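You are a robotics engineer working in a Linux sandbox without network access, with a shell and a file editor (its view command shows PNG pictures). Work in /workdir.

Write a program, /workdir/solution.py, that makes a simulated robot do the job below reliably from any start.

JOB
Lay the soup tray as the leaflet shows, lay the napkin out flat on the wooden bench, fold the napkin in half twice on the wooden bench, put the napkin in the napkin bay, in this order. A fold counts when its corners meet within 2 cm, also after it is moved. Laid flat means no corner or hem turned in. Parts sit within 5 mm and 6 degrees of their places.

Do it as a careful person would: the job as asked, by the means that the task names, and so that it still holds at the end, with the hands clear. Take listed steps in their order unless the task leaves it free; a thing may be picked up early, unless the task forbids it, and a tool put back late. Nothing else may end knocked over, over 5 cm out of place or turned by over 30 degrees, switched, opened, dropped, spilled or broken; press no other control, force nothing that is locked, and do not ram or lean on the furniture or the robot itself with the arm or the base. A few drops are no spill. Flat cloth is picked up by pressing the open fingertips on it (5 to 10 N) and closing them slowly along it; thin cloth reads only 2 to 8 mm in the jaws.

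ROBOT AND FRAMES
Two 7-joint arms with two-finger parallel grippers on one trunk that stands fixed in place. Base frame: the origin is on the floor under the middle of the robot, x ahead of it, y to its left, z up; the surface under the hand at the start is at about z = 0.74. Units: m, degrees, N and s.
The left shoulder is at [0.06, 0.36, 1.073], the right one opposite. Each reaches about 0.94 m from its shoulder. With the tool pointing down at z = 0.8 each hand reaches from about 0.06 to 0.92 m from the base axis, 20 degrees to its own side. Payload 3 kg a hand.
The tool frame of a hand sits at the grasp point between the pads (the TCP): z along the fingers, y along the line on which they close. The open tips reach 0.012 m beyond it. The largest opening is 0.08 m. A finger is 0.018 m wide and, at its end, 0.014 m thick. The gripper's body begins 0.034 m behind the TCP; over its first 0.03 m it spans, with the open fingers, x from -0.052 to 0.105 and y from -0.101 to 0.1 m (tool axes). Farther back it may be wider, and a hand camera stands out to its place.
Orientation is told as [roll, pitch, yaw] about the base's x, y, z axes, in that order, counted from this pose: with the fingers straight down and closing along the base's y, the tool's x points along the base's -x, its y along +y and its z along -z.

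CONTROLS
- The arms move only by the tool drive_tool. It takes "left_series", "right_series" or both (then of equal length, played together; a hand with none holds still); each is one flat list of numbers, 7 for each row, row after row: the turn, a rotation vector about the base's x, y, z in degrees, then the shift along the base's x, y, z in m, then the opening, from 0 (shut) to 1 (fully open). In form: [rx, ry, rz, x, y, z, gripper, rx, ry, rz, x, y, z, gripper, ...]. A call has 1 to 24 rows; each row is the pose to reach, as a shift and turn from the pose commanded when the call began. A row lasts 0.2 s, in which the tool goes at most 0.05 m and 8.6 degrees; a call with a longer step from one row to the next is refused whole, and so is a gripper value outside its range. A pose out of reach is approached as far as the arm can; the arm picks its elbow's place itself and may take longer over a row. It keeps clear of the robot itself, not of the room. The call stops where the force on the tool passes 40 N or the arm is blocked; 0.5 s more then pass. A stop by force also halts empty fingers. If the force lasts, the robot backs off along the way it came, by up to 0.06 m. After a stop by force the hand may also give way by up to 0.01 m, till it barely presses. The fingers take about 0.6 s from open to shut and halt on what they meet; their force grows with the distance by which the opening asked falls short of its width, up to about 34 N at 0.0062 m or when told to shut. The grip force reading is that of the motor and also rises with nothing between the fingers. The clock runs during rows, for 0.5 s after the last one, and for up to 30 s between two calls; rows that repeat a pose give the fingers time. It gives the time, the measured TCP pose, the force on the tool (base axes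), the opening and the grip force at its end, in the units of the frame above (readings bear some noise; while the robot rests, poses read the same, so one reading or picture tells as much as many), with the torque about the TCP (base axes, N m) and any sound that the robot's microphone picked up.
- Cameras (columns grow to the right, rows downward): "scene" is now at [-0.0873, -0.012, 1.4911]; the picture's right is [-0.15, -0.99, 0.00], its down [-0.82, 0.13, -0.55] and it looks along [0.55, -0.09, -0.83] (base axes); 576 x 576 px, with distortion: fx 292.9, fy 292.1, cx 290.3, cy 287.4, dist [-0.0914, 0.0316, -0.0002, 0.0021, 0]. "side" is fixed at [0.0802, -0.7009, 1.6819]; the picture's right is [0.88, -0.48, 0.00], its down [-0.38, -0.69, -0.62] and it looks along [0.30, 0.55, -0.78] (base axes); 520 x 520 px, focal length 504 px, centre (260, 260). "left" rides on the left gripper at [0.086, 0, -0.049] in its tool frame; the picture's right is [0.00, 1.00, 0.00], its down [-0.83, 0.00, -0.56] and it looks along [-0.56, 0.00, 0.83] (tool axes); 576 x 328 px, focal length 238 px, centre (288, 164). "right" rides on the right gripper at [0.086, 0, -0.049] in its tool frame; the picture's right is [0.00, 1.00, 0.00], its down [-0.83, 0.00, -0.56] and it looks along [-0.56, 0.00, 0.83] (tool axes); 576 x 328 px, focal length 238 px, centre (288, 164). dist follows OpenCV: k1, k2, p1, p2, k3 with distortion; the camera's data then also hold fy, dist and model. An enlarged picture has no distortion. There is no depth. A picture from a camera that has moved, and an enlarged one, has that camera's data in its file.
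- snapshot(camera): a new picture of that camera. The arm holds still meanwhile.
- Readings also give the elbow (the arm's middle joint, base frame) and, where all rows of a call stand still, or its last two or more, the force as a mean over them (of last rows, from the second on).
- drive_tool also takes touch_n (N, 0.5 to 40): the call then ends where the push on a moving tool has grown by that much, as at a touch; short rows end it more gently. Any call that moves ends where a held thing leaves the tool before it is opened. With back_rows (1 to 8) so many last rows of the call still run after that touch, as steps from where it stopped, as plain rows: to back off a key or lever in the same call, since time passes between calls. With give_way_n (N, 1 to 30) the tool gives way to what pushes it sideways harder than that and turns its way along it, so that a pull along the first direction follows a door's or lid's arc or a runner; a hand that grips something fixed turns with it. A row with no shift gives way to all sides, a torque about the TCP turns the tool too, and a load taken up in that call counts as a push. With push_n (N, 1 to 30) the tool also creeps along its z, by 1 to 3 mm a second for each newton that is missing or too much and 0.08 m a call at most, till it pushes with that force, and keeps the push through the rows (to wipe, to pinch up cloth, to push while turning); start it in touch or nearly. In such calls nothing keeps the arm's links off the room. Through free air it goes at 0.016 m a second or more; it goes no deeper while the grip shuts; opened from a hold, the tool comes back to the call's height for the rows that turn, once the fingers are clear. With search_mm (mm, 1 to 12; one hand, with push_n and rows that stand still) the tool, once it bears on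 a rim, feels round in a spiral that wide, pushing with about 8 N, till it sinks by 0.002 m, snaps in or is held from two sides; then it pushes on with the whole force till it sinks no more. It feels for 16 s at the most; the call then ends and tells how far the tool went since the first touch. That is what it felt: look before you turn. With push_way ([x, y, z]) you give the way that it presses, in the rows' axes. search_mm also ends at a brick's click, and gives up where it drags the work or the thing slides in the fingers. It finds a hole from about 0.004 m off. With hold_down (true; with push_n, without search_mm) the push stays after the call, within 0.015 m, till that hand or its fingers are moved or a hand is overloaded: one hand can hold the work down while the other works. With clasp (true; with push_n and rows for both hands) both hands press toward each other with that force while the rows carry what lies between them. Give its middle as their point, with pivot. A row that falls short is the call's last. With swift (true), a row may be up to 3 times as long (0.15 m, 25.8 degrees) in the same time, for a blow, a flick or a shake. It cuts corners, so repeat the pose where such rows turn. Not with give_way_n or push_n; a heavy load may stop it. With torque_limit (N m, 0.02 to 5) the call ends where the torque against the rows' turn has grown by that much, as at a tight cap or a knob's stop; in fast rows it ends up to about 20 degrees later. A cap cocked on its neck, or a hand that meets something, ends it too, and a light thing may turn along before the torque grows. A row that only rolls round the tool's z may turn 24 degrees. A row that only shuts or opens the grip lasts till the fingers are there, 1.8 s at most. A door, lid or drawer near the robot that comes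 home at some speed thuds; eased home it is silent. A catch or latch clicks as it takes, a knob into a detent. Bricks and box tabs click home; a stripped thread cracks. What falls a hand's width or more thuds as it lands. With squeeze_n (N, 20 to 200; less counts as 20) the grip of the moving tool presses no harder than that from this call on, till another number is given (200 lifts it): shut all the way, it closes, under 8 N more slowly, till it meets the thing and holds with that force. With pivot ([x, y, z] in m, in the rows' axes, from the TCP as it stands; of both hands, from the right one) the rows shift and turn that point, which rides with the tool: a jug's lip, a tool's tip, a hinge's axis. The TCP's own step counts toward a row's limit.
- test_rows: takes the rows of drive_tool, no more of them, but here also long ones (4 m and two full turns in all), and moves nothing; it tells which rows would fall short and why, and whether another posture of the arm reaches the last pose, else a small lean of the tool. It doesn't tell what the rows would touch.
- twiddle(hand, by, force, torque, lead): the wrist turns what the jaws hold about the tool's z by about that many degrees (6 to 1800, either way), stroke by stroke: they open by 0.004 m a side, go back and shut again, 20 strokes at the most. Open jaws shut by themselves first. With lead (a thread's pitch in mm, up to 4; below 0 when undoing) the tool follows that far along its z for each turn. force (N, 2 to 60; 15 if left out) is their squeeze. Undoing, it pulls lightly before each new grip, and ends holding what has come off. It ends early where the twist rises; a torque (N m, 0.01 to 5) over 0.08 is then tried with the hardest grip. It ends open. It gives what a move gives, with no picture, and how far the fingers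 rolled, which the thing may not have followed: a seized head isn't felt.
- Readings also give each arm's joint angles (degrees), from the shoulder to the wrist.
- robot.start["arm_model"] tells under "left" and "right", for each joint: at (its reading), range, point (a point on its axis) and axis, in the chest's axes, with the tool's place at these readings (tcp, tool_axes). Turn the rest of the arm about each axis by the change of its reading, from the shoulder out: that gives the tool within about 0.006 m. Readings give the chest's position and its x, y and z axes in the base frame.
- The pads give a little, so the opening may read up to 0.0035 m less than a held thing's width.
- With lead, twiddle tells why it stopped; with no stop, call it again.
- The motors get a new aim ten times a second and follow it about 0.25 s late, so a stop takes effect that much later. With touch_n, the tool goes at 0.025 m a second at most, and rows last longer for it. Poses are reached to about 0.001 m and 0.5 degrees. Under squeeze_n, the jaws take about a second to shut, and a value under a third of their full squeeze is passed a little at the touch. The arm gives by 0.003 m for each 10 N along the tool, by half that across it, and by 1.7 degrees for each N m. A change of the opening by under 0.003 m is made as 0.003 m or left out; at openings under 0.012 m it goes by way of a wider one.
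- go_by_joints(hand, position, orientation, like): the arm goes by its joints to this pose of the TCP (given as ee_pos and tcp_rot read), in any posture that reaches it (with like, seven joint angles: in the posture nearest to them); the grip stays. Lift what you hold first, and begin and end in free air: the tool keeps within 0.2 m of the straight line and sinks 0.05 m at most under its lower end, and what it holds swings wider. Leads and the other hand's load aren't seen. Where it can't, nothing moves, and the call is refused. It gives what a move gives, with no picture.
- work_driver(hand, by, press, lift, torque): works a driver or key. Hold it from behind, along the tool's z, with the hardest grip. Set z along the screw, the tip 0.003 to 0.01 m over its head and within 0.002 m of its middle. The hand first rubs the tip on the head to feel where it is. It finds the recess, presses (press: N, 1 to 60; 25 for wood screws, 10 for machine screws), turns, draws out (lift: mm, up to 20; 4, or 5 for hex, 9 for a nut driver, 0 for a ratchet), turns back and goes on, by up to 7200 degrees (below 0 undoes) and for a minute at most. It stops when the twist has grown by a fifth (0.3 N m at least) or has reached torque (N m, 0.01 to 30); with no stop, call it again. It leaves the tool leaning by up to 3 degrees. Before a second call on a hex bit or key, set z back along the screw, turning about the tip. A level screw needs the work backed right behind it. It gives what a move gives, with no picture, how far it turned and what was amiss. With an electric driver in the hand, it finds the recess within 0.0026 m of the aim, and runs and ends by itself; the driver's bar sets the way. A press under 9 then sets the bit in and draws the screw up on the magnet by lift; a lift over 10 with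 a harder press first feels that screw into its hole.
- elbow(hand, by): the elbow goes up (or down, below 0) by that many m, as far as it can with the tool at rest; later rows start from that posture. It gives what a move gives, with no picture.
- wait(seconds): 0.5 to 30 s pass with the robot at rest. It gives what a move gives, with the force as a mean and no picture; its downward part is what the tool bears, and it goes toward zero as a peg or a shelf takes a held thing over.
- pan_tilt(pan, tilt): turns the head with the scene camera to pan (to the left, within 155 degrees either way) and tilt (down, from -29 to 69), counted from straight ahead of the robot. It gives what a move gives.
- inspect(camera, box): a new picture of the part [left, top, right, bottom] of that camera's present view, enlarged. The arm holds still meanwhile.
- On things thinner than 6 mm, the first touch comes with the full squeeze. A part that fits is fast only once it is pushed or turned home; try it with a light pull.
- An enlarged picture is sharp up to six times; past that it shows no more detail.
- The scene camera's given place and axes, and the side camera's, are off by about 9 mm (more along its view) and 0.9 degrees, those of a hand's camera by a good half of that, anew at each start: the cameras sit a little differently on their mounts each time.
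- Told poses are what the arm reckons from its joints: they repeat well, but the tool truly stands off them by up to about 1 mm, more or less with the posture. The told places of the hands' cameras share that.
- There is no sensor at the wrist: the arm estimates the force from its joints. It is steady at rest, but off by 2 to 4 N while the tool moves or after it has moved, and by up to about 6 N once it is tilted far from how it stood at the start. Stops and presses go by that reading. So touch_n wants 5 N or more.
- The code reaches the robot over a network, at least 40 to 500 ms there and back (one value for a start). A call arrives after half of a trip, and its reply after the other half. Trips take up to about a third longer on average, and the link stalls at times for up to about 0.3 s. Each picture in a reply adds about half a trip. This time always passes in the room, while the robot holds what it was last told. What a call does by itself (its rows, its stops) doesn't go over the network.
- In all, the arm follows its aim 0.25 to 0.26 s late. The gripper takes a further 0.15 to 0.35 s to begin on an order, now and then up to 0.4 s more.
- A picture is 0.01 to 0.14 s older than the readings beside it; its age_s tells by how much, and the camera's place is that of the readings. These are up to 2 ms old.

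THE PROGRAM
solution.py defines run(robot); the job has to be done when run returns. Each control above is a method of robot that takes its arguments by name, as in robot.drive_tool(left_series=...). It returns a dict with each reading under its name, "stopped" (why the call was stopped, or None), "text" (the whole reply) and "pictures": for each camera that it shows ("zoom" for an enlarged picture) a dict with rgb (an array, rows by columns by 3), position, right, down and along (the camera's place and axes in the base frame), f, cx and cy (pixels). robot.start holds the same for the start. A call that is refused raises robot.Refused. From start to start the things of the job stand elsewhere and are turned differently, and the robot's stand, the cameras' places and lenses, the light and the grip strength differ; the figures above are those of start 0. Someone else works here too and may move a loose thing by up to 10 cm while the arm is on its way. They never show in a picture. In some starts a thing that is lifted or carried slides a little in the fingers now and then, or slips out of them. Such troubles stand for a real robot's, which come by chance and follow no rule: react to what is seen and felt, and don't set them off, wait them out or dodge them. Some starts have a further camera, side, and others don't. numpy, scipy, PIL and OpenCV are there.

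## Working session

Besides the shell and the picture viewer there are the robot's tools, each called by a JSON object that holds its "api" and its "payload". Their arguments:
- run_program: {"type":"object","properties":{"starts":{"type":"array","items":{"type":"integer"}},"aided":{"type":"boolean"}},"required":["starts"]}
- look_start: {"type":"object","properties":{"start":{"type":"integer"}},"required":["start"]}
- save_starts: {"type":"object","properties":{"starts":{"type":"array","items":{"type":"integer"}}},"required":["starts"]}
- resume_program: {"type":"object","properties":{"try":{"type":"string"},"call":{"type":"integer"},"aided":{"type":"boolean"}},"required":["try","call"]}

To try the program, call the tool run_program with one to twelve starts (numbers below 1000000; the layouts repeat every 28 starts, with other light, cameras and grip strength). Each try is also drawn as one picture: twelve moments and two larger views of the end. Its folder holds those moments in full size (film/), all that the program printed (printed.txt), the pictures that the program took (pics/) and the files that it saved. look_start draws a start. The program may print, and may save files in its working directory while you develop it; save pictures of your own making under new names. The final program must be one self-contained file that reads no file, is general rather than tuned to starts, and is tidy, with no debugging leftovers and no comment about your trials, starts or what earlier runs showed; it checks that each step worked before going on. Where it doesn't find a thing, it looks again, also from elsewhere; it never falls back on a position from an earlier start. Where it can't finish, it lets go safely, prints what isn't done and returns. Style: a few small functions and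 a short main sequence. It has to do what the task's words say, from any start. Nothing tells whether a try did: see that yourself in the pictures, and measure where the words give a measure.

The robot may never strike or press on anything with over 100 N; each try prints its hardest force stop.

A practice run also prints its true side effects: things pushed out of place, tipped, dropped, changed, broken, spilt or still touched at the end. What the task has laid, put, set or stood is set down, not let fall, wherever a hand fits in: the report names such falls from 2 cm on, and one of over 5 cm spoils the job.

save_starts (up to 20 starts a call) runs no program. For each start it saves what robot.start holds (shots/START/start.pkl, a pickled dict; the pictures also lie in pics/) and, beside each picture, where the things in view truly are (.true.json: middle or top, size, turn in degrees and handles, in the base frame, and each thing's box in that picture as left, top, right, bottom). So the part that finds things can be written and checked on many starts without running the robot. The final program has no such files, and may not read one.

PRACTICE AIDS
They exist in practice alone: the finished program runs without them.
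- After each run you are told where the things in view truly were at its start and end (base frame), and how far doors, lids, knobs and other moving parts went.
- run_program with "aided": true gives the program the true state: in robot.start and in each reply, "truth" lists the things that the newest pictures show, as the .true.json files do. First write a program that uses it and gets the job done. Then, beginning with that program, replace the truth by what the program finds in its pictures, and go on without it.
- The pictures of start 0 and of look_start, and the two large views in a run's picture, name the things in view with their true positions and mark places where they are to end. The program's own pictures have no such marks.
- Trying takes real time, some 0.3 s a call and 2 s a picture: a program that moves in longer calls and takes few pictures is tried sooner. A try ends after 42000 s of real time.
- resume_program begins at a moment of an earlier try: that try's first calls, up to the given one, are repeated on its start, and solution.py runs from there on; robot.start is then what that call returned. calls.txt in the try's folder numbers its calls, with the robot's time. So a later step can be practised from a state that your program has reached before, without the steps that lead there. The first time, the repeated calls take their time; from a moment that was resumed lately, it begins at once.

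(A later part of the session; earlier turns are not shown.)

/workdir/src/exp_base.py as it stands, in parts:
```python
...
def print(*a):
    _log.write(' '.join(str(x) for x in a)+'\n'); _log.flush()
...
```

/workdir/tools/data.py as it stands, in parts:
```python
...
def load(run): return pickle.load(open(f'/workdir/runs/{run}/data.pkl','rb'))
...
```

```bash
cd /workdir && awk '/STEP lay the tray/{f=1} f' runs/083_start22/log.txt | cut -c1-200 | head -90
```

```text
STEP lay the tray t=382
  go t=385.6 r=445   (r [0.38 -0.1799 1.03] [0.2 0 60.1] err 0.1 [0.6 0.7 -0.1] 0.0797 0.1)
kite ([0.59 0.3898] 50) 0.006752
  go t=390.1 r=450   (l [0.7138 0.3908 1.049] [-0.1 4.1 -0.1] err 1.1 [-1.8 1.3 -0.8] 0.08 0)
  view 64 left [2.1 22.2 -5.7 90.7 2.1 71.2 -4.1]
 sheet v64 share 0.339 whole 1 [0.8276 0.3958] NAP open 0.33 top 0.801 d [72, 158, 239, 116, 198, 178] K [[798, 330, 740], [737, 368, 742], [760, 524, 741], [913, 341, 741]]
choice 0.035 None 1
by one -1.033 ([0.7826 0.4995] 0)
  go t=392.6 r=453   (l [0.7826 0.4992 0.9105] [0.2 -0.2 10.9] err 0.6 [-2.4 0.6 -0.9] 0.04 0.1)
repose left [0.7826 0.4995 0.91] (-10 43.2 -1.3 78.1 0.9 58.5 -0.4)
  go t=396.2 r=456   (l [0.783 0.499 0.7677] [-0.3 0.2 11] err 0.7 [-2.1 0.4 -0.7] 0.04 0)
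  go t=397.9 r=460  {'push_n': 7} (l [0.7827 0.4991 0.7529] [-0.3 0.1 11] err 14.8 [-1.6 0.9 0.5] 0.04 0.1)
  go t=399.2 r=464  {'push_n': 9} (l [0.7838 0.4993 0.7527] [-0.2 0 11] err 1.1 [-3.9 0.3 10.4] 0.04 0)
  go t=404.1 r=486 stopped in row 10 (left hand): the held thing left the tool; the commanded pose is now the measured one {'push_n': 9} (l [0.7843 0.4989 0.7528] [-0.2 -0.1 10.8] err 0.6 [-1.2 0.5 1.
  go t=405.4 r=491   (l [0.7842 0.4989 0.7533] [-0.2 -0.1 10.8] err 0.5 [-1.3 0.7 0.2] 0.0018 16.9)
  pinched (0.0018 0.0797) NAP open 0.32 top 0.795 d [72, 132, 211, 117, 167, 180] K [[798, 332, 740], [736, 368, 741], [767, 496, 742], [914, 344, 741]]
  go t=411.2 r=517   (l [0.3539 0.102 1.164] [0.2 0 -35.9] err 0.6 [-1.4 0.4 -0.6] 0.0018 17.2)
  go t=412.5 r=522   (l [0.327 0.0759 1.161] [-0.1 0.1 -39.9] err 0.8 [-1.7 0.6 -1.9] 0.0018 17.6)
  go t=416.6 r=541   (l [0.5846 0.3844 0.7601] [0.1 -0.1 -39.9] err 0.8 [-1.2 0.3 -0.6] 0.0018 17.3)
  go t=418.3 r=547  {'push_n': 7} (l [0.5853 0.384 0.7542] [0.3 -0.3 -39.9] err 6 [-2.4 1.2 5.8] 0.0019 17.3)
  go t=419.6 r=552  {'push_n': 9} (l [0.5854 0.384 0.754] [0.3 -0.3 -39.9] err 0.2 [-3.8 1.3 9.7] 0.0019 17.2)
  go t=422.9 r=565  {'push_n': 9} (l [0.5862 0.3841 0.7534] [0.2 -0.4 -40.4] err 1 [-1.8 1.1 9.4] 0.0386 0)
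  go t=424.6 r=569   (l [0.584 0.3839 0.9255] [0 -0.1 -40.4] err 4.9 [-0.9 0.2 -0.1] 0.0396 0.1)
  go t=426.8 r=571   (l [0.5731 0.2679 1.071] [0.6 33.9 0.7] err 1 [-0.9 1.6 -1.1] 0.0796 0.1)
  view 65 left [4.4 17.5 4.5 93.3 3.6 102.8 9.3]
 sheet v65 share 0.389 whole 1 [0.4823 0.2727] NAP open 0.40 top 0.766 d [115, 259, 168, 210, 372, 95] K [[354, 127, 741], [439, 205, 741], [583, 420, 749], [509, 269, 741]]
choice 0.1471 (([0.4466 0.1331] 3.1 -1 0.06679) () 25.24) 1
ends ((([0.6307 0.2859] 100 -1 0.06679) 1.282))
  go t=433.7 r=578   (l [0.5578 0.1893 0.9332] [-7 -14 -151.2] err 0.8 [-2.3 -0.1 0] 0.0456 0)
  go t=435.3 r=580   (l [0.5549 0.1759 0.9098] [0 -12.9 -177.4] err 1.2 [-0.3 1.6 -1.2] 0.0456 0.1)
repose left [0.5548 0.177 0.91] (13.4 15.4 5.7 121.9 4.3 54.9 -160.6)
  go t=439.5 r=583   (r [0.3344 0.1656 0.9097] [-0.1 -12.7 3] err 0.6 [-0.3 -0.5 0.3] 0.0457 0)
repose right [0.3342 0.1651 0.91] (69.7 17.9 -5.8 122.4 -16.8 34.9 74.6)
  go t=442.5 r=586   (l [0.5047 0.1741 0.7984] [0.1 -13 -176.8] err 0.4 [-2.2 0.3 0.1] 0.0456 0) (r [0.384 0.1679 0.7988] [-0.1 -12.8 3.1] err 0.2 [-0.5 0.8 1] 0.0457 0)
  go t=443.6 r=588   (l [0.5049 0.1743 0.7656] [0 -13 -177.2] err 0.1 [-1.1 0.6 -0.5] 0.0456 0) (r [0.384 0.1679 0.7655] [0 -13.3 3.1] err 0.3 [0.2 0.5 -0.1] 0.0457 0)
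  go t=445.3 r=596  {'push_n': 7} (l [0.503 0.1739 0.7549] [-0.4 -12.7 -177.1] err 10.9 [-3.5 2.4 9.9] 0.0459 0.9) (r [0.3871 0.1695 0.7556] [0.3 -13.4 3.1] err 10.5 [-1.4 -1 7.8] 0.0456 0.2)
  go t=446.6 r=602  {'push_n': 9} (l [0.5027 0.174 0.7549] [-0.4 -12.6 -177.2] err 0.3 [-1.3 0.8 9.9] 0.0457 0.6) (r [0.3872 0.1694 0.7556] [0.4 -13.4 3.1] err 0.1 [-0.9 0.5 7.5] 0.0457 0.1)
  go t=449.8 r=620  {'push_n': 9} (l [0.5017 0.1912 0.7552] [-0.4 -12.4 -177.2] err 1.8 [-1.5 -3 10.1] 0.009 5.9) (r [0.387 0.1879 0.7555] [0.8 -13.3 2.7] err 1 [0 -0.1 10.3] 0.0072 1.2)
  go t=451.1 r=627   (l [0.5018 0.1914 0.7553] [-0.4 -12.5 -177.2] err 0.9 [-1.5 -2.5 8.4] 0.009 6) (r [0.3868 0.1879 0.7556] [0.6 -13.4 2.7] err 0.9 [0 0.6 8.7] 0.002 19.1)
  go t=452.6 r=637   (l [0.5014 0.1922 0.7556] [-0.4 -12.6 -177.2] err 1.9 [-0.7 -1.4 4.2] 0.0085 4.2) (r [0.3865 0.1875 0.7557] [0.5 -13.4 2.8] err 2 [0.5 1.2 4.4] 0.0019 19.2)
  go t=454.7 r=651   (l [0.5014 0.1921 0.7562] [-0.4 -12.5 -177.2] err 0.6 [-1.4 0.1 -0.7] 0.0139 0.1)
  go t=457.2 r=667   (l [0.5013 0.192 0.7563] [-0.4 -12.5 -177.2] err 0.2 [-1.4 0.1 -0.6] 0.0019 24.9)
WEAK (left) (24.9)
  pinched (0.0019 0.0019) NAP open 0.34 top 0.768 d [97, 260, 172, 189, 352, 92] K [[356, 155, 741], [438, 207, 741], [586, 421, 750], [507, 268, 741]]
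  go t=463.1 r=705   (l [0.2646 0.2841 1.029] [-15.3 -3.8 -77.6] err 3.2 [-1 -1.6 -1.1] 0.0019 25.1) (r [0.286 0.164 1.03] [-0.1 -12.6 100.2] err 2.3 [0 2.4 -1.4] 0.0019 18.6)
  go t=464.0 r=709   (l [0.2647 0.2841 1.029] [-15.3 -3.8 -77.7] err 3 [-1 -1.5 -1] 0.0019 24.9) (r [0.2861 0.1641 1.03] [-0.1 -12.6 100.2] err 2.3 [0 2.2 -1.4] 0.0019 18.4)
  hang (0.0019 0.0019) NAP open 0.11 top 1.033 d [209, 240, 198, 164, 331, 220] K [[299, 140, 982], [275, 124, 775], [207, 352, 745], [276, 290, 920]]
  go t=465.7 r=718 stopped in row 3 (left hand): the force on the tool changed by as much as was asked; the commanded pose now lies on the row's line, as far along as the tool got {'touch_n': 5} (l [0
taut 0.06679 0.001112 True
  go t=469.0 r=737   (l [0.518 0.325 0.8031] [-0.1 -13.5 -79.8] err 1.3 [-1.8 0.4 -0.2] 0.0019 24.8) (r [0.54 0.2107 0.8036] [-0.3 -14 100] err 1.5 [-0.9 0.1 0.1] 0.0019 18.8)
  go t=471.7 r=753   (l [0.5659 0.3325 0.7615] [-5 -14.4 -79] err 0.8 [-2.5 0.7 -1] 0.0019 25.3) (r [0.5856 0.2201 0.7605] [5.5 -14.1 98.7] err 0.4 [-0.5 0.9 -0.6] 0.0019 18.4)
  go t=473.4 r=761  {'push_n': 7} (l [0.5659 0.3309 0.7554] [-4.7 -14.3 -79] err 6.3 [-1.9 2.9 6.2] 0.0019 24.6) (r [0.585 0.2223 0.7562] [5.1 -14.2 98.8] err 4.9 [-0.6 -0.1 7.2] 0.0019 18.5)
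  go t=474.7 r=767  {'push_n': 9} (l [0.566 0.3307 0.7553] [-4.8 -14.1 -78.9] err 0.2 [-2.8 3.4 8.3] 0.0019 24.8) (r [0.5851 0.2224 0.7562] [5 -14.1 98.8] err 0.1 [-1.2 -1.6 9] 0.0019 18.6)
  go t=477.9 r=781  {'push_n': 9} (l [0.55 0.3276 0.7562] [-4.1 -14.3 -79] err 1.7 [-0.4 0.9 8.1] 0.0357 0.8) (r [0.5694 0.22 0.7573] [4.6 -14.3 98.9] err 2.1 [1.8 0.3 9.6] 0.0358 0.4)
  go t=479.8 r=789  {'push_n': 16} (l [0.5496 0.3269 0.7545] [-0.1 -13.5 -80] err 1.7 [-5.8 2.4 15.9] 0.035 0.1) (r [0.5688 0.2214 0.7553] [0.1 -13.9 99.9] err 2 [-2.1 -4 14.5] 0.0352 0.2)
  go t=482.9 r=802  {'push_n': 16} (l [0.5696 0.3299 0.7545] [-0.1 -13.9 -79.8] err 0.9 [-7.1 0.2 14.8] 0.0765 0.1) (r [0.5884 0.2269 0.7554] [-0.1 -14.2 99.8] err 2.2 [-5.6 -0.7 17.9] 0.076 0.2)
  opened (0.0765 0.076) NAP open 0.77 top 0.767 d [275, 301, 208, 198, 400, 239] K [[632, 201, 741], [368, 123, 741], [293, 414, 744], [484, 332, 741]]
  OFF (() ((-13 -9 1)))
  go t=484.9 r=808   (l [0.5683 0.3345 0.9223] [-1.1 -14 -79.7] err 7.1 [-1.3 1.7 -2.7] 0.0777 0.2) (r [0.5881 0.2195 0.8578] [0.9 -14 99.7] err 11.9 [-0.6 0 -0.8] 0.0776 0.1)
  go t=488.3 r=811   (r [0.3798 -0.1799 1.029] [-0.1 -0.2 60] err 1.2 [-0.1 -0.2 -0.5] 0.0776 0.1)
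  go t=491.8 r=814   (l [0.5687 0.26 1.072] [-0.1 34.1 -0.3] err 0.8 [-1.6 0.9 0.1] 0.0777 0)
  view 66 left [9.9 17 -1.1 93.8 5.3 103 8.1]
 sheet v66 share 0.794 whole 1 [0.4674 0.2707] NAP open 0.78 top 0.767 d [271, 300, 207, 200, 400, 239] K [[630, 196, 741], [369, 123, 741], [294, 413, 744], [484, 332, 741]]
choice 0.4244 (([0.5059 0.1614] 15.46 -1 0.1323) (180 0) 0.0864) 3
ends ((([0.6879 0.2848] 60 -1 0.1323) 3.808))
  go t=498.3 r=820   (l [0.6409 0.2411 0.9221] [-1.4 -2.8 -151.9] err 0.5 [-0.5 0.8 -0.7] 0.0457 0.1)
  go t=499.4 r=821   (l [0.6464 0.2395 0.9099] [-0.2 -0.6 -164.8] err 0.5 [-2.2 0.7 -0.9] 0.0457 0)
repose left [0.6468 0.2398 0.91] (9.7 20.7 1.9 115.8 -0.5 44.2 -152.8)
  go t=503.2 r=824   (r [0.3445 0.156 0.91] [-0.1 -0.5 15.5] err 0.3 [-0.7 0.1 -0.4] 0.0456 0)
repose right [0.3447 0.1563 0.91] (60.8 19 0.4 118.7 -1 41.9 46.4)
  go t=507.2 r=828   (l [0.5982 0.2268 0.8319] [-0.1 -0.7 -164.6] err 0.6 [-1.8 1.4 -1] 0.0457 0.1) (r [0.3925 0.169 0.8317] [0.1 -1 15.6] err 0.8 [-0.4 -0.2 1.1] 0.0456 0)
  view 67 left [23.8 24.2 -9.5 125.6 7.9 31.4 -156.3]
  view 68 right [57.9 32.3 0 111.1 -1 35.8 43.1]
  corners (moved [1 1] err [15 4]) (moved [2 2] err [0 2])
  go t=509.3 r=832   (l [0.6239 0.2337 0.7638] [0.2 -0.3 -164.6] err 0.5 [-1.5 0 -0.1] 0.0457 0) (r [0.3701 0.1649 0.7637] [0.1 0.2 15] err 0.3 [0.6 -0.1 -0.8] 0.0456 0)
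  go t=511.0 r=839  {'push_n': 7} (l [0.6254 0.2336 0.753] [0.3 -0.1 -164.6] err 10.9 [-3.9 -0.5 8.1] 0.0457 0) (r [0.3705 0.1654 0.7534] [0.1 0.1 15] err 10.3 [-0.7 -0.6 7.5] 0.0457 0.4)
  go t=512.3 r=844  {'push_n': 9} (l [0.6253 0.2336 0.753] [0.3 0 -164.6] err 0.1 [-3 -0.4 8.4] 0.0457 0) (r [0.3704 0.1655 0.7534] [0.1 0 15] err 0.1 [0.2 -1.8 10] 0.0458 0.5)
  go t=515.6 r=860  {'push_n': 9} (l [0.6211 0.2504 0.7533] [0.6 0.1 -164.8] err 1.8 [-0.3 -1.2 8.1] 0.0072 1.7) (r [0.3657 0.1845 0.7536] [0.3 -0.3 15] err 0.7 [0.7 -0.7 7.8] 0.0085 0.1)
  go t=516.9 r=867   (l [0.6212 0.2508 0.7533] [0.3 -0.1 -164.9] err 1.1 [-1 -0.6 7] 0.0031 22.3) (r [0.3654 0.1845 0.7536] [0.1 -0.2 15] err 1 [0.9 1 5.5] 0.0022 13.4)
  go t=518.4 r=875   (l [0.6202 0.2519 0.7532] [0.2 -0.2 -164.8] err 2.6 [-0.5 0.5 3.4] 0.003 21.9) (r [0.3655 0.1837 0.7537] [0 0 15] err 2.1 [0.6 0.9 3] 0.0022 13.9)
  pinched (0.003 0.0022) NAP open 0.69 top 0.767 d [273, 265, 202, 177, 376, 214] K [[626, 226, 740], [362, 155, 741], [299, 412, 744], [484, 331, 741]]
  go t=523.2 r=904   (l [0.4408 0.5792 1.028] [-0.1 -0.2 -120.1] err 2.3 [-1.4 0.7 -0.5] 0.003 22.3) (r [0.3095 0.3503 1.029] [0 0 59.9] err 1.4 [-0.2 0.3 0.1] 0.0022 12.8)
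  hang (0.003 0.0022) NAP open 0.10 top 1.030 d [277, 213, 285, 203, 348, 351] K [[447, 579, 985], [308, 339, 985], [319, 336, 772], [481, 570, 785]]
  go t=525.4 r=913 stopped in row 5 (right hand): the force on the tool changed by as much as was asked; the commanded pose now lies on the row's line, as far along as the tool got {'touch_n': 5} (l [
taut 0.1317 0.003451 True
  go t=528.7 r=928   (l [0.6658 0.4528 0.8029] [0.1 0.4 -119.6] err 1 [-3.1 -0.3 0.8] 0.003 21.9) (r [0.5308 0.221 0.8028] [0 -0.1 60.1] err 1.1 [0.5 1.7 0.9] 0.0022 12.9)
  go t=531.4 r=944   (l [0.7062 0.4291 0.7585] [-5 0.1 -120.1] err 0.6 [-2.8 0.3 -0.5] 0.003 22) (r [0.5726 0.1962 0.7585] [5.1 0.1 60.3] err 0.6 [-0.7 1.8 0.4] 0.0022 13.1)
  go t=533.1 r=952  {'push_n': 7} (l [0.7068 0.4295 0.7548] [-4.8 0.2 -120.1] err 3.8 [-5.2 -0.8 7.5] 0.003 22) (r [0.5729 0.1969 0.7547] [4.8 -0.1 60.2] err 3.9 [0.7 0.8 6.9] 0.0022 13.1)
  go t=534.4 r=959  {'push_n': 9} (l [0.7066 0.4297 0.7547] [-4.7 0.2 -120.1] err 0.3 [-5 -2 8.4] 0.003 21.5) (r [0.573 0.1968 0.7546] [4.8 -0.1 60.2] err 0.2 [0.2 1.7 8.4] 0.0022 13.2)
  go t=537.5 r=975  {'push_n': 9} (l [0.6925 0.439 0.7558] [-4 0.4 -120.2] err 1.5 [0.1 -1.1 8.3] 0.0359 0.2) (r [0.5585 0.2059 0.7557] [4.1 0 59.9] err 1.1 [1.9 -1 8.5] 0.0366 0.4)
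```

```bash
cd /workdir && cat dev/hooks.py | cut -c1-220; for s in 13 21 22 12; do echo == $s; grep -n -E "MOVED|WATCH|SIDE" runs/083_start$s/log.txt | cut -c1-220 | head -8; done
```

```text
# ---- dev hooks
import time as _time, pickle as _pickle, os as _os
np.set_printoptions(suppress=True, precision=4, linewidth=200)
_KIND={'straw bowl stand':'stand','clay soup bowl':'bowl','soup bowl lid':'lid','sauce dish':'dish','cork coaster':'coaster','red clay tumbler':'tumbler','salt shaker':'shaker'}
_D={'log':None,'truth':[],'n':0,'t0':_time.time(),'sim':0,'calls':0}
def _fmt(x):
    if isinstance(x,(float,np.floating)): return '%.4g'%x
    if isinstance(x,(tuple,list)): return '('+' '.join(_fmt(y) for y in x)+')'
    if isinstance(x,np.ndarray): return '['+' '.join(_fmt(y) for y in np.round(x.astype(float),4).ravel())+']'
    return str(x)
def note(*a):
    line=' '.join(_fmt(x) for x in a)
    if _os.environ.get('OFFLINE'):
        if _os.environ['OFFLINE']=='1': print(line)
        return
    if _D['log'] is None: _D['log']=open('log.txt','a')
    _D['log'].write(line+'\n'); _D['log'].flush()
def note_move(arms,path,origin,options):
    s=arms.state; _D['sim']=s['time_s']
    note('  go t=%.1f r=%d'%(s['time_s'],_time.time()-_D['t0']),s['stopped'] or '',options or '',*[(h[0],np.array(s[h+'_ee_pos']),np.array(s[h+'_tcp_rot']),'err',round(1000*np.linalg.norm(s[h+'_ee_pos']-origin[h][0]),1),
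def note_view(arms,hand,reply,view):
    _D['n']+=1; _D['truth']=reply.get('truth') or []
    note('  view',_D['n'],hand,np.array(arms.state[hand+'_joint angles']))
    pic=dict(view.picture); pic['rgb']=cv2.imencode('.png',pic['rgb'])[1]
    pic.update(tcp=arms.pose(hand),width=arms.width(hand),mount=arms.mount[hand],wood=arms.wood[hand],truth=_D['truth'],hand=hand)
    _pickle.dump(pic,open('view%03d.pkl'%_D['n'],'wb'))
def _true(piece):
    T=[t for t in _D['truth'] if _KIND.get(t['name'])==piece.kind]
    if not T: return ''
    t=min(T,key=lambda t:distance(t['centre'],piece.middle))
    return 'true err %s tilt %s'%(_fmt(((piece.middle-t['centre'])*1000).round(1)),t['tilt'])
def note_piece(tag,piece,before=None):
    note(' ',tag,piece.kind,piece.middle,'tilt %.1f m %.2f c %.2f'%(piece.tilt(),piece.match,getattr(piece,'colour',-1)),'' if before is None else ('moved',((piece.middle-before.middle)*1000).round(1)),_true(piece))
def note_tray(tag,tray,quality,mount=None):
    T=[t for t in _D['truth'] if t['name']=='soup tray']
    note(' ',tag,tray,'q %.2f'%quality,'' if mount is None else np.r_[np.degrees(mount[:3]),mount[3:]*1000].round(2),T and (T[0]['centre'],T[0]['yaw']))
def note_leaflet(L):
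    T=[t for t in _D['truth'] if 'leaflet' in t['name']]
    note('  leaflet',L,T and L-np.r_[T[0]['centre'][:2]-.0965*towards(T[0]['yaw']+90),T[0]['yaw']+90])
def note_held(arms,held,seen):
    s=seen.within(*arms.pose('right')); T=[t for t in _D['truth'] if _KIND.get(t['name'])==held.kind]
    p,R=arms.pose('right')
    tr=T and ((min((np.array(t['centre']) for t in T),key=lambda c:distance(c,seen.middle))-p)@R-held.middle)*1000
    note('  held',held.kind,'seen-model',((s.middle-held.middle)*1000).round(1),'turn %.1f m %.2f'%(angle(s.axis,held.axis),seen.match),'true-model',tr if len(T)==0 else tr.round(1))
def _nap():
    T=[t for t in _D['truth'] if t['name']=='napkin']
    if not T: return 'napkin unseen'
    K=np.array(T[0]['own_corners']); _D['K']=K
    d=[int(round(1000*np.linalg.norm(K[i]-K[j]))) for i,j in ((0,1),(1,2),(2,3),(3,0),(0,2),(1,3))]
    return 'NAP open %.2f top %.3f d %s K %s'%(T[0]['lies_open'],T[0]['top_z'],d,(K*1000).round().astype(int).tolist())
def note_sheet(sheet):
    note(' sheet v%d share %.3f whole %d'%(_D['n'],sheet.share,sheet.whole),sheet.middle,_nap())
def note_cloth(arms,tag):
    if not _D.get('watch'): return note(' ',tag,[arms.width(h) for h in HANDS])
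    r=arms.robot.snapshot(camera='scene'); _D['truth']=r.get('truth') or []
    note(' ',tag,[arms.width(h) for h in HANDS],_nap())
def _snap(arms,tag,cams):
    _D['k']=_D.get('k',0)+1
    for c in cams:
        r=arms.robot.snapshot(camera=c); cv2.imwrite('s%03d_%s_%s.jpg'%(_D['k'],tag.replace(' ','_'),c[0]),r['pictures'][c]['rgb'][...,::-1])
def _off(hold):
    K=_D['K']; out=[]
    for h,c in hold.corners().items():
        k=K[np.argsort(np.linalg.norm(K[:,:2]-c,axis=1))[:2]]
        out.append([(int(1000*(q[:2]-c)@towards(hold.way)),int(1000*(q[:2]-c)@towards(hold.line)),int(1000*(q[2]-BENCH))) for q in k if distance(q,c)<0.1])
    return out
def note_snap(arms,tag,end=None,cams=HANDS):
    if _D.get('watch') and tag in _D.get('snaps',()): _snap(arms,tag,cams)
    if tag in ('low','down') and tag not in _D.get('snaps',()): return
    note_cloth(arms,tag)
    if end is not None and 'K' in _D and _D.get('watch'): note('  OFF',_off(end))
def note_corners(hold,corners):
    _nap(); K=_D.get('K')
    note('  corners',*[None if c is None else ('moved',((c-e)*1000).round(0),'err',None if K is None else ((c-K[np.linalg.norm(K[:,:2]-c,axis=1).argmin(),:2])*1000).round(0)) for c,e in zip(corners,hold.corners().values(
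def note_fold(n):
    note('STAGE',n,'t=%d'%_D['sim'],_nap())
def next_variant(end):
    if end.half>0.115: _D['v']=_D.get('v',0)+1
    KNOB.update(two=int(_D.get('v',0)%3>0))
    note('variant',KNOB['two'],0,end.half)
def note_strip(bench,end):
    if not _D.get('watch'): return
    arms=bench.arms
    arms.go({h:(at(arms.pose(h)[0],BENCH+0.06),) for h in HANDS})
    arms.go(end.wider(-0.025).astride(0.07),hold=1)
    for h in HANDS: bench.look(h)
    note('STRIPVIEWS',_D['n']-1,_D['n'],str(end),_nap())
def note_quarter(bench,corners):
    pass
def enough_lays():
    _D['flats']=_D.get('flats',0)+1; note('FLAT',_D['flats'])
    return _D['flats']>=_D.get('want',1) or _D['sim']>_D.get('limit',1e9)-130

def note_step(bench,name):
    note('STEP',name,'t=%d'%_D['sim'])
    if name.startswith('lay the tray'): _pickle.dump(dict(tray=bench.tray,leaflet=bench.leaflet,front=bench.front,left=bench.left,mount=bench.arms.mount,wood=bench.arms.wood),open('bench.pkl','wb'))
== 13
== 21
== 22
== 12
```

```bash
cd /workdir && cat > tools/moved.py <<'E'
"""moved.py RUN_startS...: things whose true place changed between views once the tray was laid"""
import sys,pickle,glob,re,numpy as np
for run in sys.argv[1:]:
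    L=open('/workdir/runs/%s/log.txt'%run).read(); 
    if 'STEP lay the tray' not in L: print(run,'no tray'); continue
    first=int(re.findall(r'view (\d+)',L.split('STEP lay the tray')[0])[-1]); last={}
    print('==',run)
    for f in sorted(glob.glob('/workdir/runs/%s/view*.pkl'%run)):
        n=int(f[-7:-4])
        if n<first: continue
        T=pickle.load(open(f,'rb'))['truth']
        for t in T:
            if t['name']=='napkin' or 'centre' not in t: continue
            c=np.array(t['centre']); key=t['name']
            if key=='sauce dish': continue
            if key in last and (np.linalg.norm(c-last[key][1])>0.0015 or abs(t.get('tilt',0)-last[key][2])>1.5): print('  v%d..%d'%(last[key][0],n),key,((c-last[key][1])*1000).round(0),'tilt',t.get('tilt'))
            last[key]=(n,c,t.get('tilt',0))
E
python tools/moved.py 083_start{0,1,3,5,7,11,12,13,15,21,22} | cut -c1-110 | awk '{if($1=="=="){printf "\n%s:",$2}else printf " |%s",$0}' | sed 's/  */ /g' | cut -c1-1500
```

```text
083_start0:
083_start1:
083_start3:
083_start5:
083_start7:
083_start11:
083_start12: | v89..90 soup tray [-1. -6. 0.] tilt 0 | v89..90 straw bowl stand [-2. -7. 0.] tilt 0 | v89..90 clay soup bowl [-2. -6. 0.] tilt 0 | v89..90 soup bowl lid [-1. -6. 0.] tilt 0 | v89..90 cork coaster [-1. -8. 0.] tilt 0 | v89..90 red clay tumbler [ 0. -7. 0.] tilt 0 | v89..90 salt shaker [ 1. -7. 0.] tilt 0
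083_start13: | v105..106 straw bowl stand [-2. -3. 0.] tilt 0 | v105..106 clay soup bowl [-6. -8. 12.] tilt 43 | v105..106 soup bowl lid [20. 13. -1.] tilt 43 | v107..108 clay soup bowl [-7. -1. 7.] tilt 64 | v107..108 soup bowl lid [ 19. -12. -10.] tilt 62 | v113..114 clay soup bowl [ 2. 0. -1.] tilt 66 | v113..114 soup bowl lid [ 60. 29. -42.] tilt 21 | v120..121 straw bowl stand [2. 0. 0.] tilt 0 | v120..121 soup bowl lid [12. 2. -2.] tilt 17
083_start15:
083_start21: | v116..117 clay soup bowl [-2. -3. 11.] tilt 36 | v116..117 soup bowl lid [24. 10. 2.] tilt 36
083_start22: | v113..114 clay soup bowl [-3. -3. 12.] tilt 37 | v113..114 soup bowl lid [23. 12. 2.] tilt 37 | v114..115 soup tray [-12. -13. 0.] tilt 0 | v114..115 straw bowl stand [-21. -9. 0.] tilt 0 | v114..115 clay soup bowl [-21. -10. 0.] tilt 37 | v114..115 soup bowl lid [-23. -6. 0.] tilt 37 | v114..115 cork coaster [-18. -17. 0.] tilt 0 | v114..115 red clay tumbler [-17. -16. 0.] tilt 0 | v114..115 salt shaker [-18. -22. 0.] tilt 0
```

```bash
cd /workdir && show(){ awk -v a="  view $2 " -v b="  view $3 " 'index($0,a)==1{f=1} f{print} index($0,b)==1{exit}' runs/083_start$1/log.txt | sed 's/the commanded pose.*measured one//; s/ err [0-9.]* / /g; s/r=[0-9]* *//' | cut -c1-${4:-190}; }; show 13 105 106; echo; show 21 116 117 | head -30; python - <<'E'
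import pickle
for s in (13,21,22,12,11,5): 
    b=pickle.load(open('/workdir/runs/083_start%d/bench.pkl'%s,'rb')); print(s,b['tray'],b['leaflet'],b['front'],b['left'])
E
```

```text
  view 105 left [-5.2 27.4 6.4 77.5 -2.7 103.7 1]
 sheet v105 share 0.826 whole 1 [0.5719 0.3683] NAP open 0.81 top 0.768 d [252, 237, 284, 275, 397, 340] K [[753, 432, 741], [623, 216, 741], [392, 267, 744], [496, 531, 742]]
choice 0.1607 (([0.6873 0.3177] 57.86 -1 0.1088) () 1.34) 2
ends ((([0.7097 0.2863] 80 -1 0.1088) 5.534))
  go t=798.2 (l [0.7404 0.4724 0.9106] [0 -0.4 -122.1] [-0.3 0.4 0.5] 0.0459 0)
repose left [0.7395 0.4722 0.91] (-10.3 34.5 1.1 93.2 -0.5 52.7 -131.2)
  go t=803.0 (r [0.5736 0.2088 0.9093] [-0.3 -13.8 58] [-0.6 -0.6 -2.5] 0.0455 0.1)
repose right [0.5739 0.2087 0.91] (46.4 42.5 1.5 83.6 2.2 40.6 -12)
  go t=805.6 (l [0.7137 0.4296 0.7971] [-0.1 -0.3 -122.1] [-0.5 0.3 -0.2] 0.0459 0.1) (r [0.6004 0.2506 0.7988] [0 -13.6 57.9] [-0.3 -3.3 -2.4] 0.0455 0.1)
  go t=806.7 (l [0.7121 0.4297 0.764] [0.3 -0.6 -122.1] [-0.2 0 0] 0.0459 0.1) (r [0.6001 0.2514 0.7661] [0 -13.8 57.9] [-0.1 0.3 -1.7] 0.0455 0)
  go t=808.3 {'push_n': 7} (l [0.713 0.4298 0.7539] [0.2 -0.4 -122.1] [-1.3 -0.5 6.1] 0.0462 0.4) (r [0.6033 0.2549 0.7559] [-0.4 -14 57.9] [-3.1 -1.4 8.5] 0.0455 0.1)
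  go t=809.5 {'push_n': 9} (l [0.7131 0.4298 0.7539] [0.2 -0.4 -122.1] [-1.8 -0.3 8.4] 0.0462 0.4) (r [0.6033 0.255 0.7559] [-0.4 -14 57.9] [-3 -1.2 8.3] 0.0455 0.1)
  go t=812.3 stopped in row 10 (right hand): the held thing left the tool;  {'push_n': 9} (l [0.6986 0.4396 0.7541] [0.3 -0.2 -122.2] [-0.4 0.4 0.7] 0.0044 0.2) (r [0.5917 0.2655 0.7571] [-0
  go t=813.5 (l [0.6985 0.4395 0.7542] [0.3 -0.2 -122.2] [-0.2 0.1 0.1] 0.0019 39.1) (r [0.5916 0.2653 0.7572] [-0.3 -14.7 57.8] [-0.2 -0.5 1.2] 0.0026 35.9)
  pinched (0.0019 0.0026) NAP open 0.73 top 0.770 d [246, 214, 287, 241, 380, 315] K [[722, 454, 740], [604, 238, 741], [392, 265, 743], [494, 533, 742]]
  go t=818.1 (l [0.3744 0.454 1.03] [-0.2 -2.2 -100] [0.3 0.9 0.4] 0.0019 38.6) (r [0.3356 0.2427 1.03] [0.2 -2 79.9] [3.1 -0.3 -3.1] 0.0026 35.9)
  hang (0.0019 0.0026) NAP open 0.16 top 1.030 d [255, 196, 278, 239, 377, 304] K [[391, 476, 1012], [360, 223, 1012], [345, 148, 832], [370, 420, 781]]
  go t=820.6 stopped in row 8 (right hand): the force on the tool changed by as much as was asked; the commanded pose now lies on the row's line, as far along as the tool got {'touch_n': 5} 
taut 0.1088 0.007784 True
  go t=824.0 (l [0.6278 0.4165 0.8018] [0 0.2 -100.1] [-1.4 -2.3 -0.3] 0.0019 39.2) (r [0.5885 0.1914 0.802] [-0.1 0.3 80.3] [1.2 2.7 -1.5] 0.0026 35.8)
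  go t=826.6 (l [0.6739 0.409 0.7595] [-5.1 0.3 -100] [-2.1 -0.2 0.4] 0.0019 39.2) (r [0.6356 0.1889 0.7605] [5.1 -7.9 79.2] [-0.2 0.3 0.3] 0.0026 36)
  go t=828.2 {'push_n': 7} (l [0.6745 0.409 0.7547] [-4.6 0.3 -100] [-2.1 -1 6.2] 0.0019 38.8) (r [0.6358 0.1907 0.7573] [4.9 -8.1 79.2] [-2.2 0.2 8.3] 0.0026 35.7)
  go t=829.5 {'push_n': 9} (l [0.6753 0.4091 0.7545] [-4.5 0.4 -99.9] [-4.8 0.3 11.3] 0.0019 39.2) (r [0.6361 0.1911 0.7571] [4.9 -8.2 79.2] [-3 -2.3 9.9] 0.0026 35.8)
  go t=832.5 {'push_n': 9} (l [0.6594 0.4125 0.7557] [-4.1 0.1 -99.9] [1.2 -1.5 9.6] 0.0363 0.8) (r [0.6205 0.1941 0.7573] [4.6 -7.9 79.5] [5.8 -1.5 6.7] 0.0366 1)
  go t=834.3 {'push_n': 16} (l [0.6589 0.4124 0.7537] [-0.2 0.1 -100] [-2.7 -0.2 15.8] 0.0355 0.1) (r [0.6206 0.1952 0.7552] [-0.3 -7.9 79.9] [1.2 0.4 16.7] 0.0363 0)
  go t=837.3 {'push_n': 16} (l [0.6792 0.4088 0.7537] [0 0.2 -99.9] [-4.3 0 16.5] 0.0773 0) (r [0.6397 0.1933 0.7548] [-0.6 -8.1 79.9] [-1.7 2.2 15.3] 0.0777 0)
  opened (0.0773 0.0777) NAP open 0.82 top 0.770 d [262, 251, 293, 283, 403, 363] K [[725, 423, 740], [696, 163, 740], [449, 130, 768], [442, 422, 743]]
  OFF (((-8 12 0)) ((7 1 0)))
  go t=839.1 (l [0.6774 0.4083 0.9217] [-1.1 0.1 -99.9] [-1.3 1 -1.1] 0.0781 0) (r [0.638 0.188 0.858] [0.4 -7.8 79.7] [0.3 0 0.1] 0.0781 0.1)
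  go t=843.2 (r [0.38 -0.1803 1.03] [0.2 0.1 60.1] [0.9 0.2 -0.3] 0.0781 0)
  go t=847.0 (l [0.6391 0.3124 1.072] [0.3 32.4 0.1] [0.3 0.4 1.7] 0.0781 0)
  view 106 left [5 28.9 -1.4 75.6 2.4 107.8 3.6]

  view 116 left [10.6 16.6 -8.8 94.5 3.2 103 1.1]
 sheet v116 share 0.375 whole 1 [0.459 0.3542] NAP open 0.37 top 0.775 d [119, 163, 162, 154, 277, 101] K [[576, 408, 754], [470, 355, 741], [359, 236, 752], [518, 266, 741]]
choice 0.1906 (([0.5452 0.324] 77.08 -1 0.06533) (180) 1.946) 2
ends ((([0.6205 0.2643] 100 -1 0.06533) 0.9634))
  go t=1598.5 (l [0.5326 0.4383 0.91] [0 -13 -103.2] [-0.6 -0.8 -0.7] 0.0455 0.1)
repose left [0.5326 0.4388 0.91] (-16.6 5.9 4.2 136.7 16.7 44.3 -128.2)
  go t=1606.1 (r [0.484 0.2248 0.9102] [0.1 -13.3 77.2] [0.6 -1.6 -1.7] 0.046 0.1)
repose right [0.4838 0.2261 0.91] (50.6 35.5 3.3 95.6 5.9 37.1 -28.5)
  go t=1609.5 (l [0.5208 0.3899 0.7987] [-0.1 -13.4 -102.6] [-1 -0.3 -0.3] 0.0455 0.1) (r [0.4953 0.2741 0.7996] [-0.1 -13.6 76.7] [0.7 -1.3 -1.5] 0.046 0)
  go t=1610.5 (l [0.5215 0.3905 0.766] [-0.1 -13.4 -102.7] [-1 -0.5 0.3] 0.0455 0.1) (r [0.4945 0.2745 0.7653] [-0.1 -13.5 77.2] [1.3 -1.9 -0.3] 0.046 0)
  go t=1612.1 {'push_n': 7} (l [0.5212 0.3878 0.7549] [-0.1 -13.4 -102.6] [-1.2 -0.9 2.5] 0.0455 0.4) (r [0.4955 0.2788 0.7555] [-0.4 -13.7 77.3] [0.7 -2.5 5] 0.046 0.1)
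  go t=1613.2 {'push_n': 9} (l [0.5212 0.3876 0.7546] [0 -13.2 -102.6] [-1.7 0.5 9.8] 0.0457 0.3) (r [0.4955 0.2794 0.755] [-0.7 -13.8 77.3] [0.6 -3.5 8.5] 0.046 0)
  go t=1616.0 stopped in row 10 (right hand): the held thing left the tool;  {'push_n': 9} (l [0.5059 0.3911 0.7553] [0.3 -13.3 -103.1] [-0.7 -0.3 0.3] 0.0118 12.1) (r [0.4799 0.2843 0.7557]
  go t=1617.2 (l [0.506 0.3912 0.7555] [0.2 -13.3 -103.1] [-0.7 -0.4 0.1] 0.0103 24.8) (r [0.4799 0.2843 0.7559] [-0.8 -14 77.7] [0.6 -1.6 -0.5] 0.0022 24.1)
  pinched (0.0103 0.0022) NAP open 0.34 top 0.773 d [134, 163, 147, 164, 290, 88] K [[591, 407, 747], [469, 353, 741], [358, 234, 752], [500, 271, 741]]
  go t=1621.7 (l [0.2559 0.2602 1.032] [-15.8 -1.1 -78.1] [-1.2 -0.2 -0.6] 0.0103 25.4) (r [0.2769 0.1433 1.032] [-0.1 -13.4 99.8] [0.1 -1.7 -1.1] 0.0022 24.3)
  hang (0.0103 0.0022) NAP open 0.14 top 1.043 d [108, 162, 151, 191, 235, 84] K [[302, 327, 950], [278, 223, 965], [256, 126, 837], [272, 142, 986]]
  go t=1623.5 stopped in row 6 (left hand): the force on the tool changed by as much as was asked; the commanded pose now lies on the row's line, as far along as the tool got {'touch_n': 5} 
taut 0.06533 0.003975 True
  go t=1628.5 (l [0.5085 0.3046 0.8027] [-0.3 -13.1 -80.1] [-1.9 -0.7 -1.2] 0.0037 6.6) (r [0.53 0.1879 0.8037] [0 -12.8 99.9] [1.1 -1.4 -0.5] 0.0022 24.4)
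  go t=1631.1 (l [0.5548 0.3129 0.7613] [-4.8 -13.3 -78.7] [-1.9 -0.5 -0.3] 0.0035 6) (r [0.5755 0.1964 0.7602] [5.1 -13.4 99.1] [1.7 -2.3 -1] 0.0022 24.5)
  go t=1632.7 {'push_n': 7} (l [0.5553 0.3114 0.7565] [-4.7 -13.4 -78.7] [-2.6 0.1 6.2] 0.0037 6.8) (r [0.5752 0.199 0.7562] [4.8 -13.4 99.1] [0.5 -3.9 6.2] 0.0022 24.1)
  go t=1633.9 {'push_n': 9} (l [0.5552 0.3106 0.7563] [-4.5 -13.3 -78.6] [-1.9 1.2 8.2] 0.0037 6.6) (r [0.5755 0.1995 0.7562] [4.7 -13.5 99.1] [-0.4 -4.3 9.4] 0.0022 24)
  go t=1636.9 {'push_n': 9} (l [0.539 0.3074 0.7571] [-4.3 -13.2 -78.8] [0.4 -0.3 8.1] 0.0357 0.3) (r [0.5578 0.1966 0.7573] [4.5 -13.4 99.1] [2.1 -4.4 9.3] 0.0357 0)
  go t=1638.7 {'push_n': 16} (l [0.5386 0.3067 0.7547] [-0.2 -13.4 -79.8] [-2.1 1.7 16.5] 0.0352 0) (r [0.5588 0.198 0.7556] [-0.2 -13.4 100.2] [-1.9 -4 16.9] 0.0352 0.1)
  go t=1641.6 {'push_n': 16} (l [0.5592 0.3092 0.7547] [-0.2 -13.3 -80.3] [-4.2 -1.7 15.2] 0.0772 0) (r [0.5788 0.2032 0.7549] [-1 -13.7 100.3] [-1.8 -2.8 17] 0.0777 0.1)
  opened (0.0772 0.0777) NAP open 0.37 top 0.781 d [162, 187, 213, 231, 319, 87] K [[550, 421, 741], [542, 259, 740], [396, 142, 752], [602, 196, 744]]
  OFF (((-42 90 1)) ((-30 12 4)))
  go t=1643.4 (l [0.558 0.3154 0.9223] [-0.7 -13.3 -80] [-2.1 -0.8 -0.7] 0.078 0.1) (r [0.578 0.1958 0.8584] [0.7 -13.5 99.9] [1.2 -1.4 -1] 0.0783 0.2)
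  go t=1646.4 (r [0.3791 -0.1796 1.03] [0.2 -0.3 59.9] [1.1 -1.9 -0.9] 0.0783 0.1)
13 [ 4.59211887e-01 -2.57893921e-02  8.54477406e+01] [ 0.678 -0.168 -5.   ] 0.23199999999999998 0.592347271701013
21 [ 4.45589813e-01 -5.32551297e-02  1.00135470e+02] [  0.69   -0.046 -10.   ] 0.22999999999999998 0.5908366308910193
22 [ 4.81312721e-01 -1.00455873e-01  1.06023867e+02] [ 0.714 -0.124 -6.   ] 0.278 0.5898200438251436
12 [ 0.43320751 -0.07355127  4.73328588] [ 0.672 -0.064  9.   ] 0.23199999999999998 0.5901648432383202
11 [4.38938464e-01 7.05904375e-02 2.84529128e+02] [6.84000000e-01 3.72965547e-16 2.00000000e+00] 0.22999999999999998 0.692345553275262
5 [ 4.22629749e-01 -9.55838784e-02  2.64755716e+02] [ 0.612 -0.006  0.   ] 0.22999999999999998 0.5919245864807274
```

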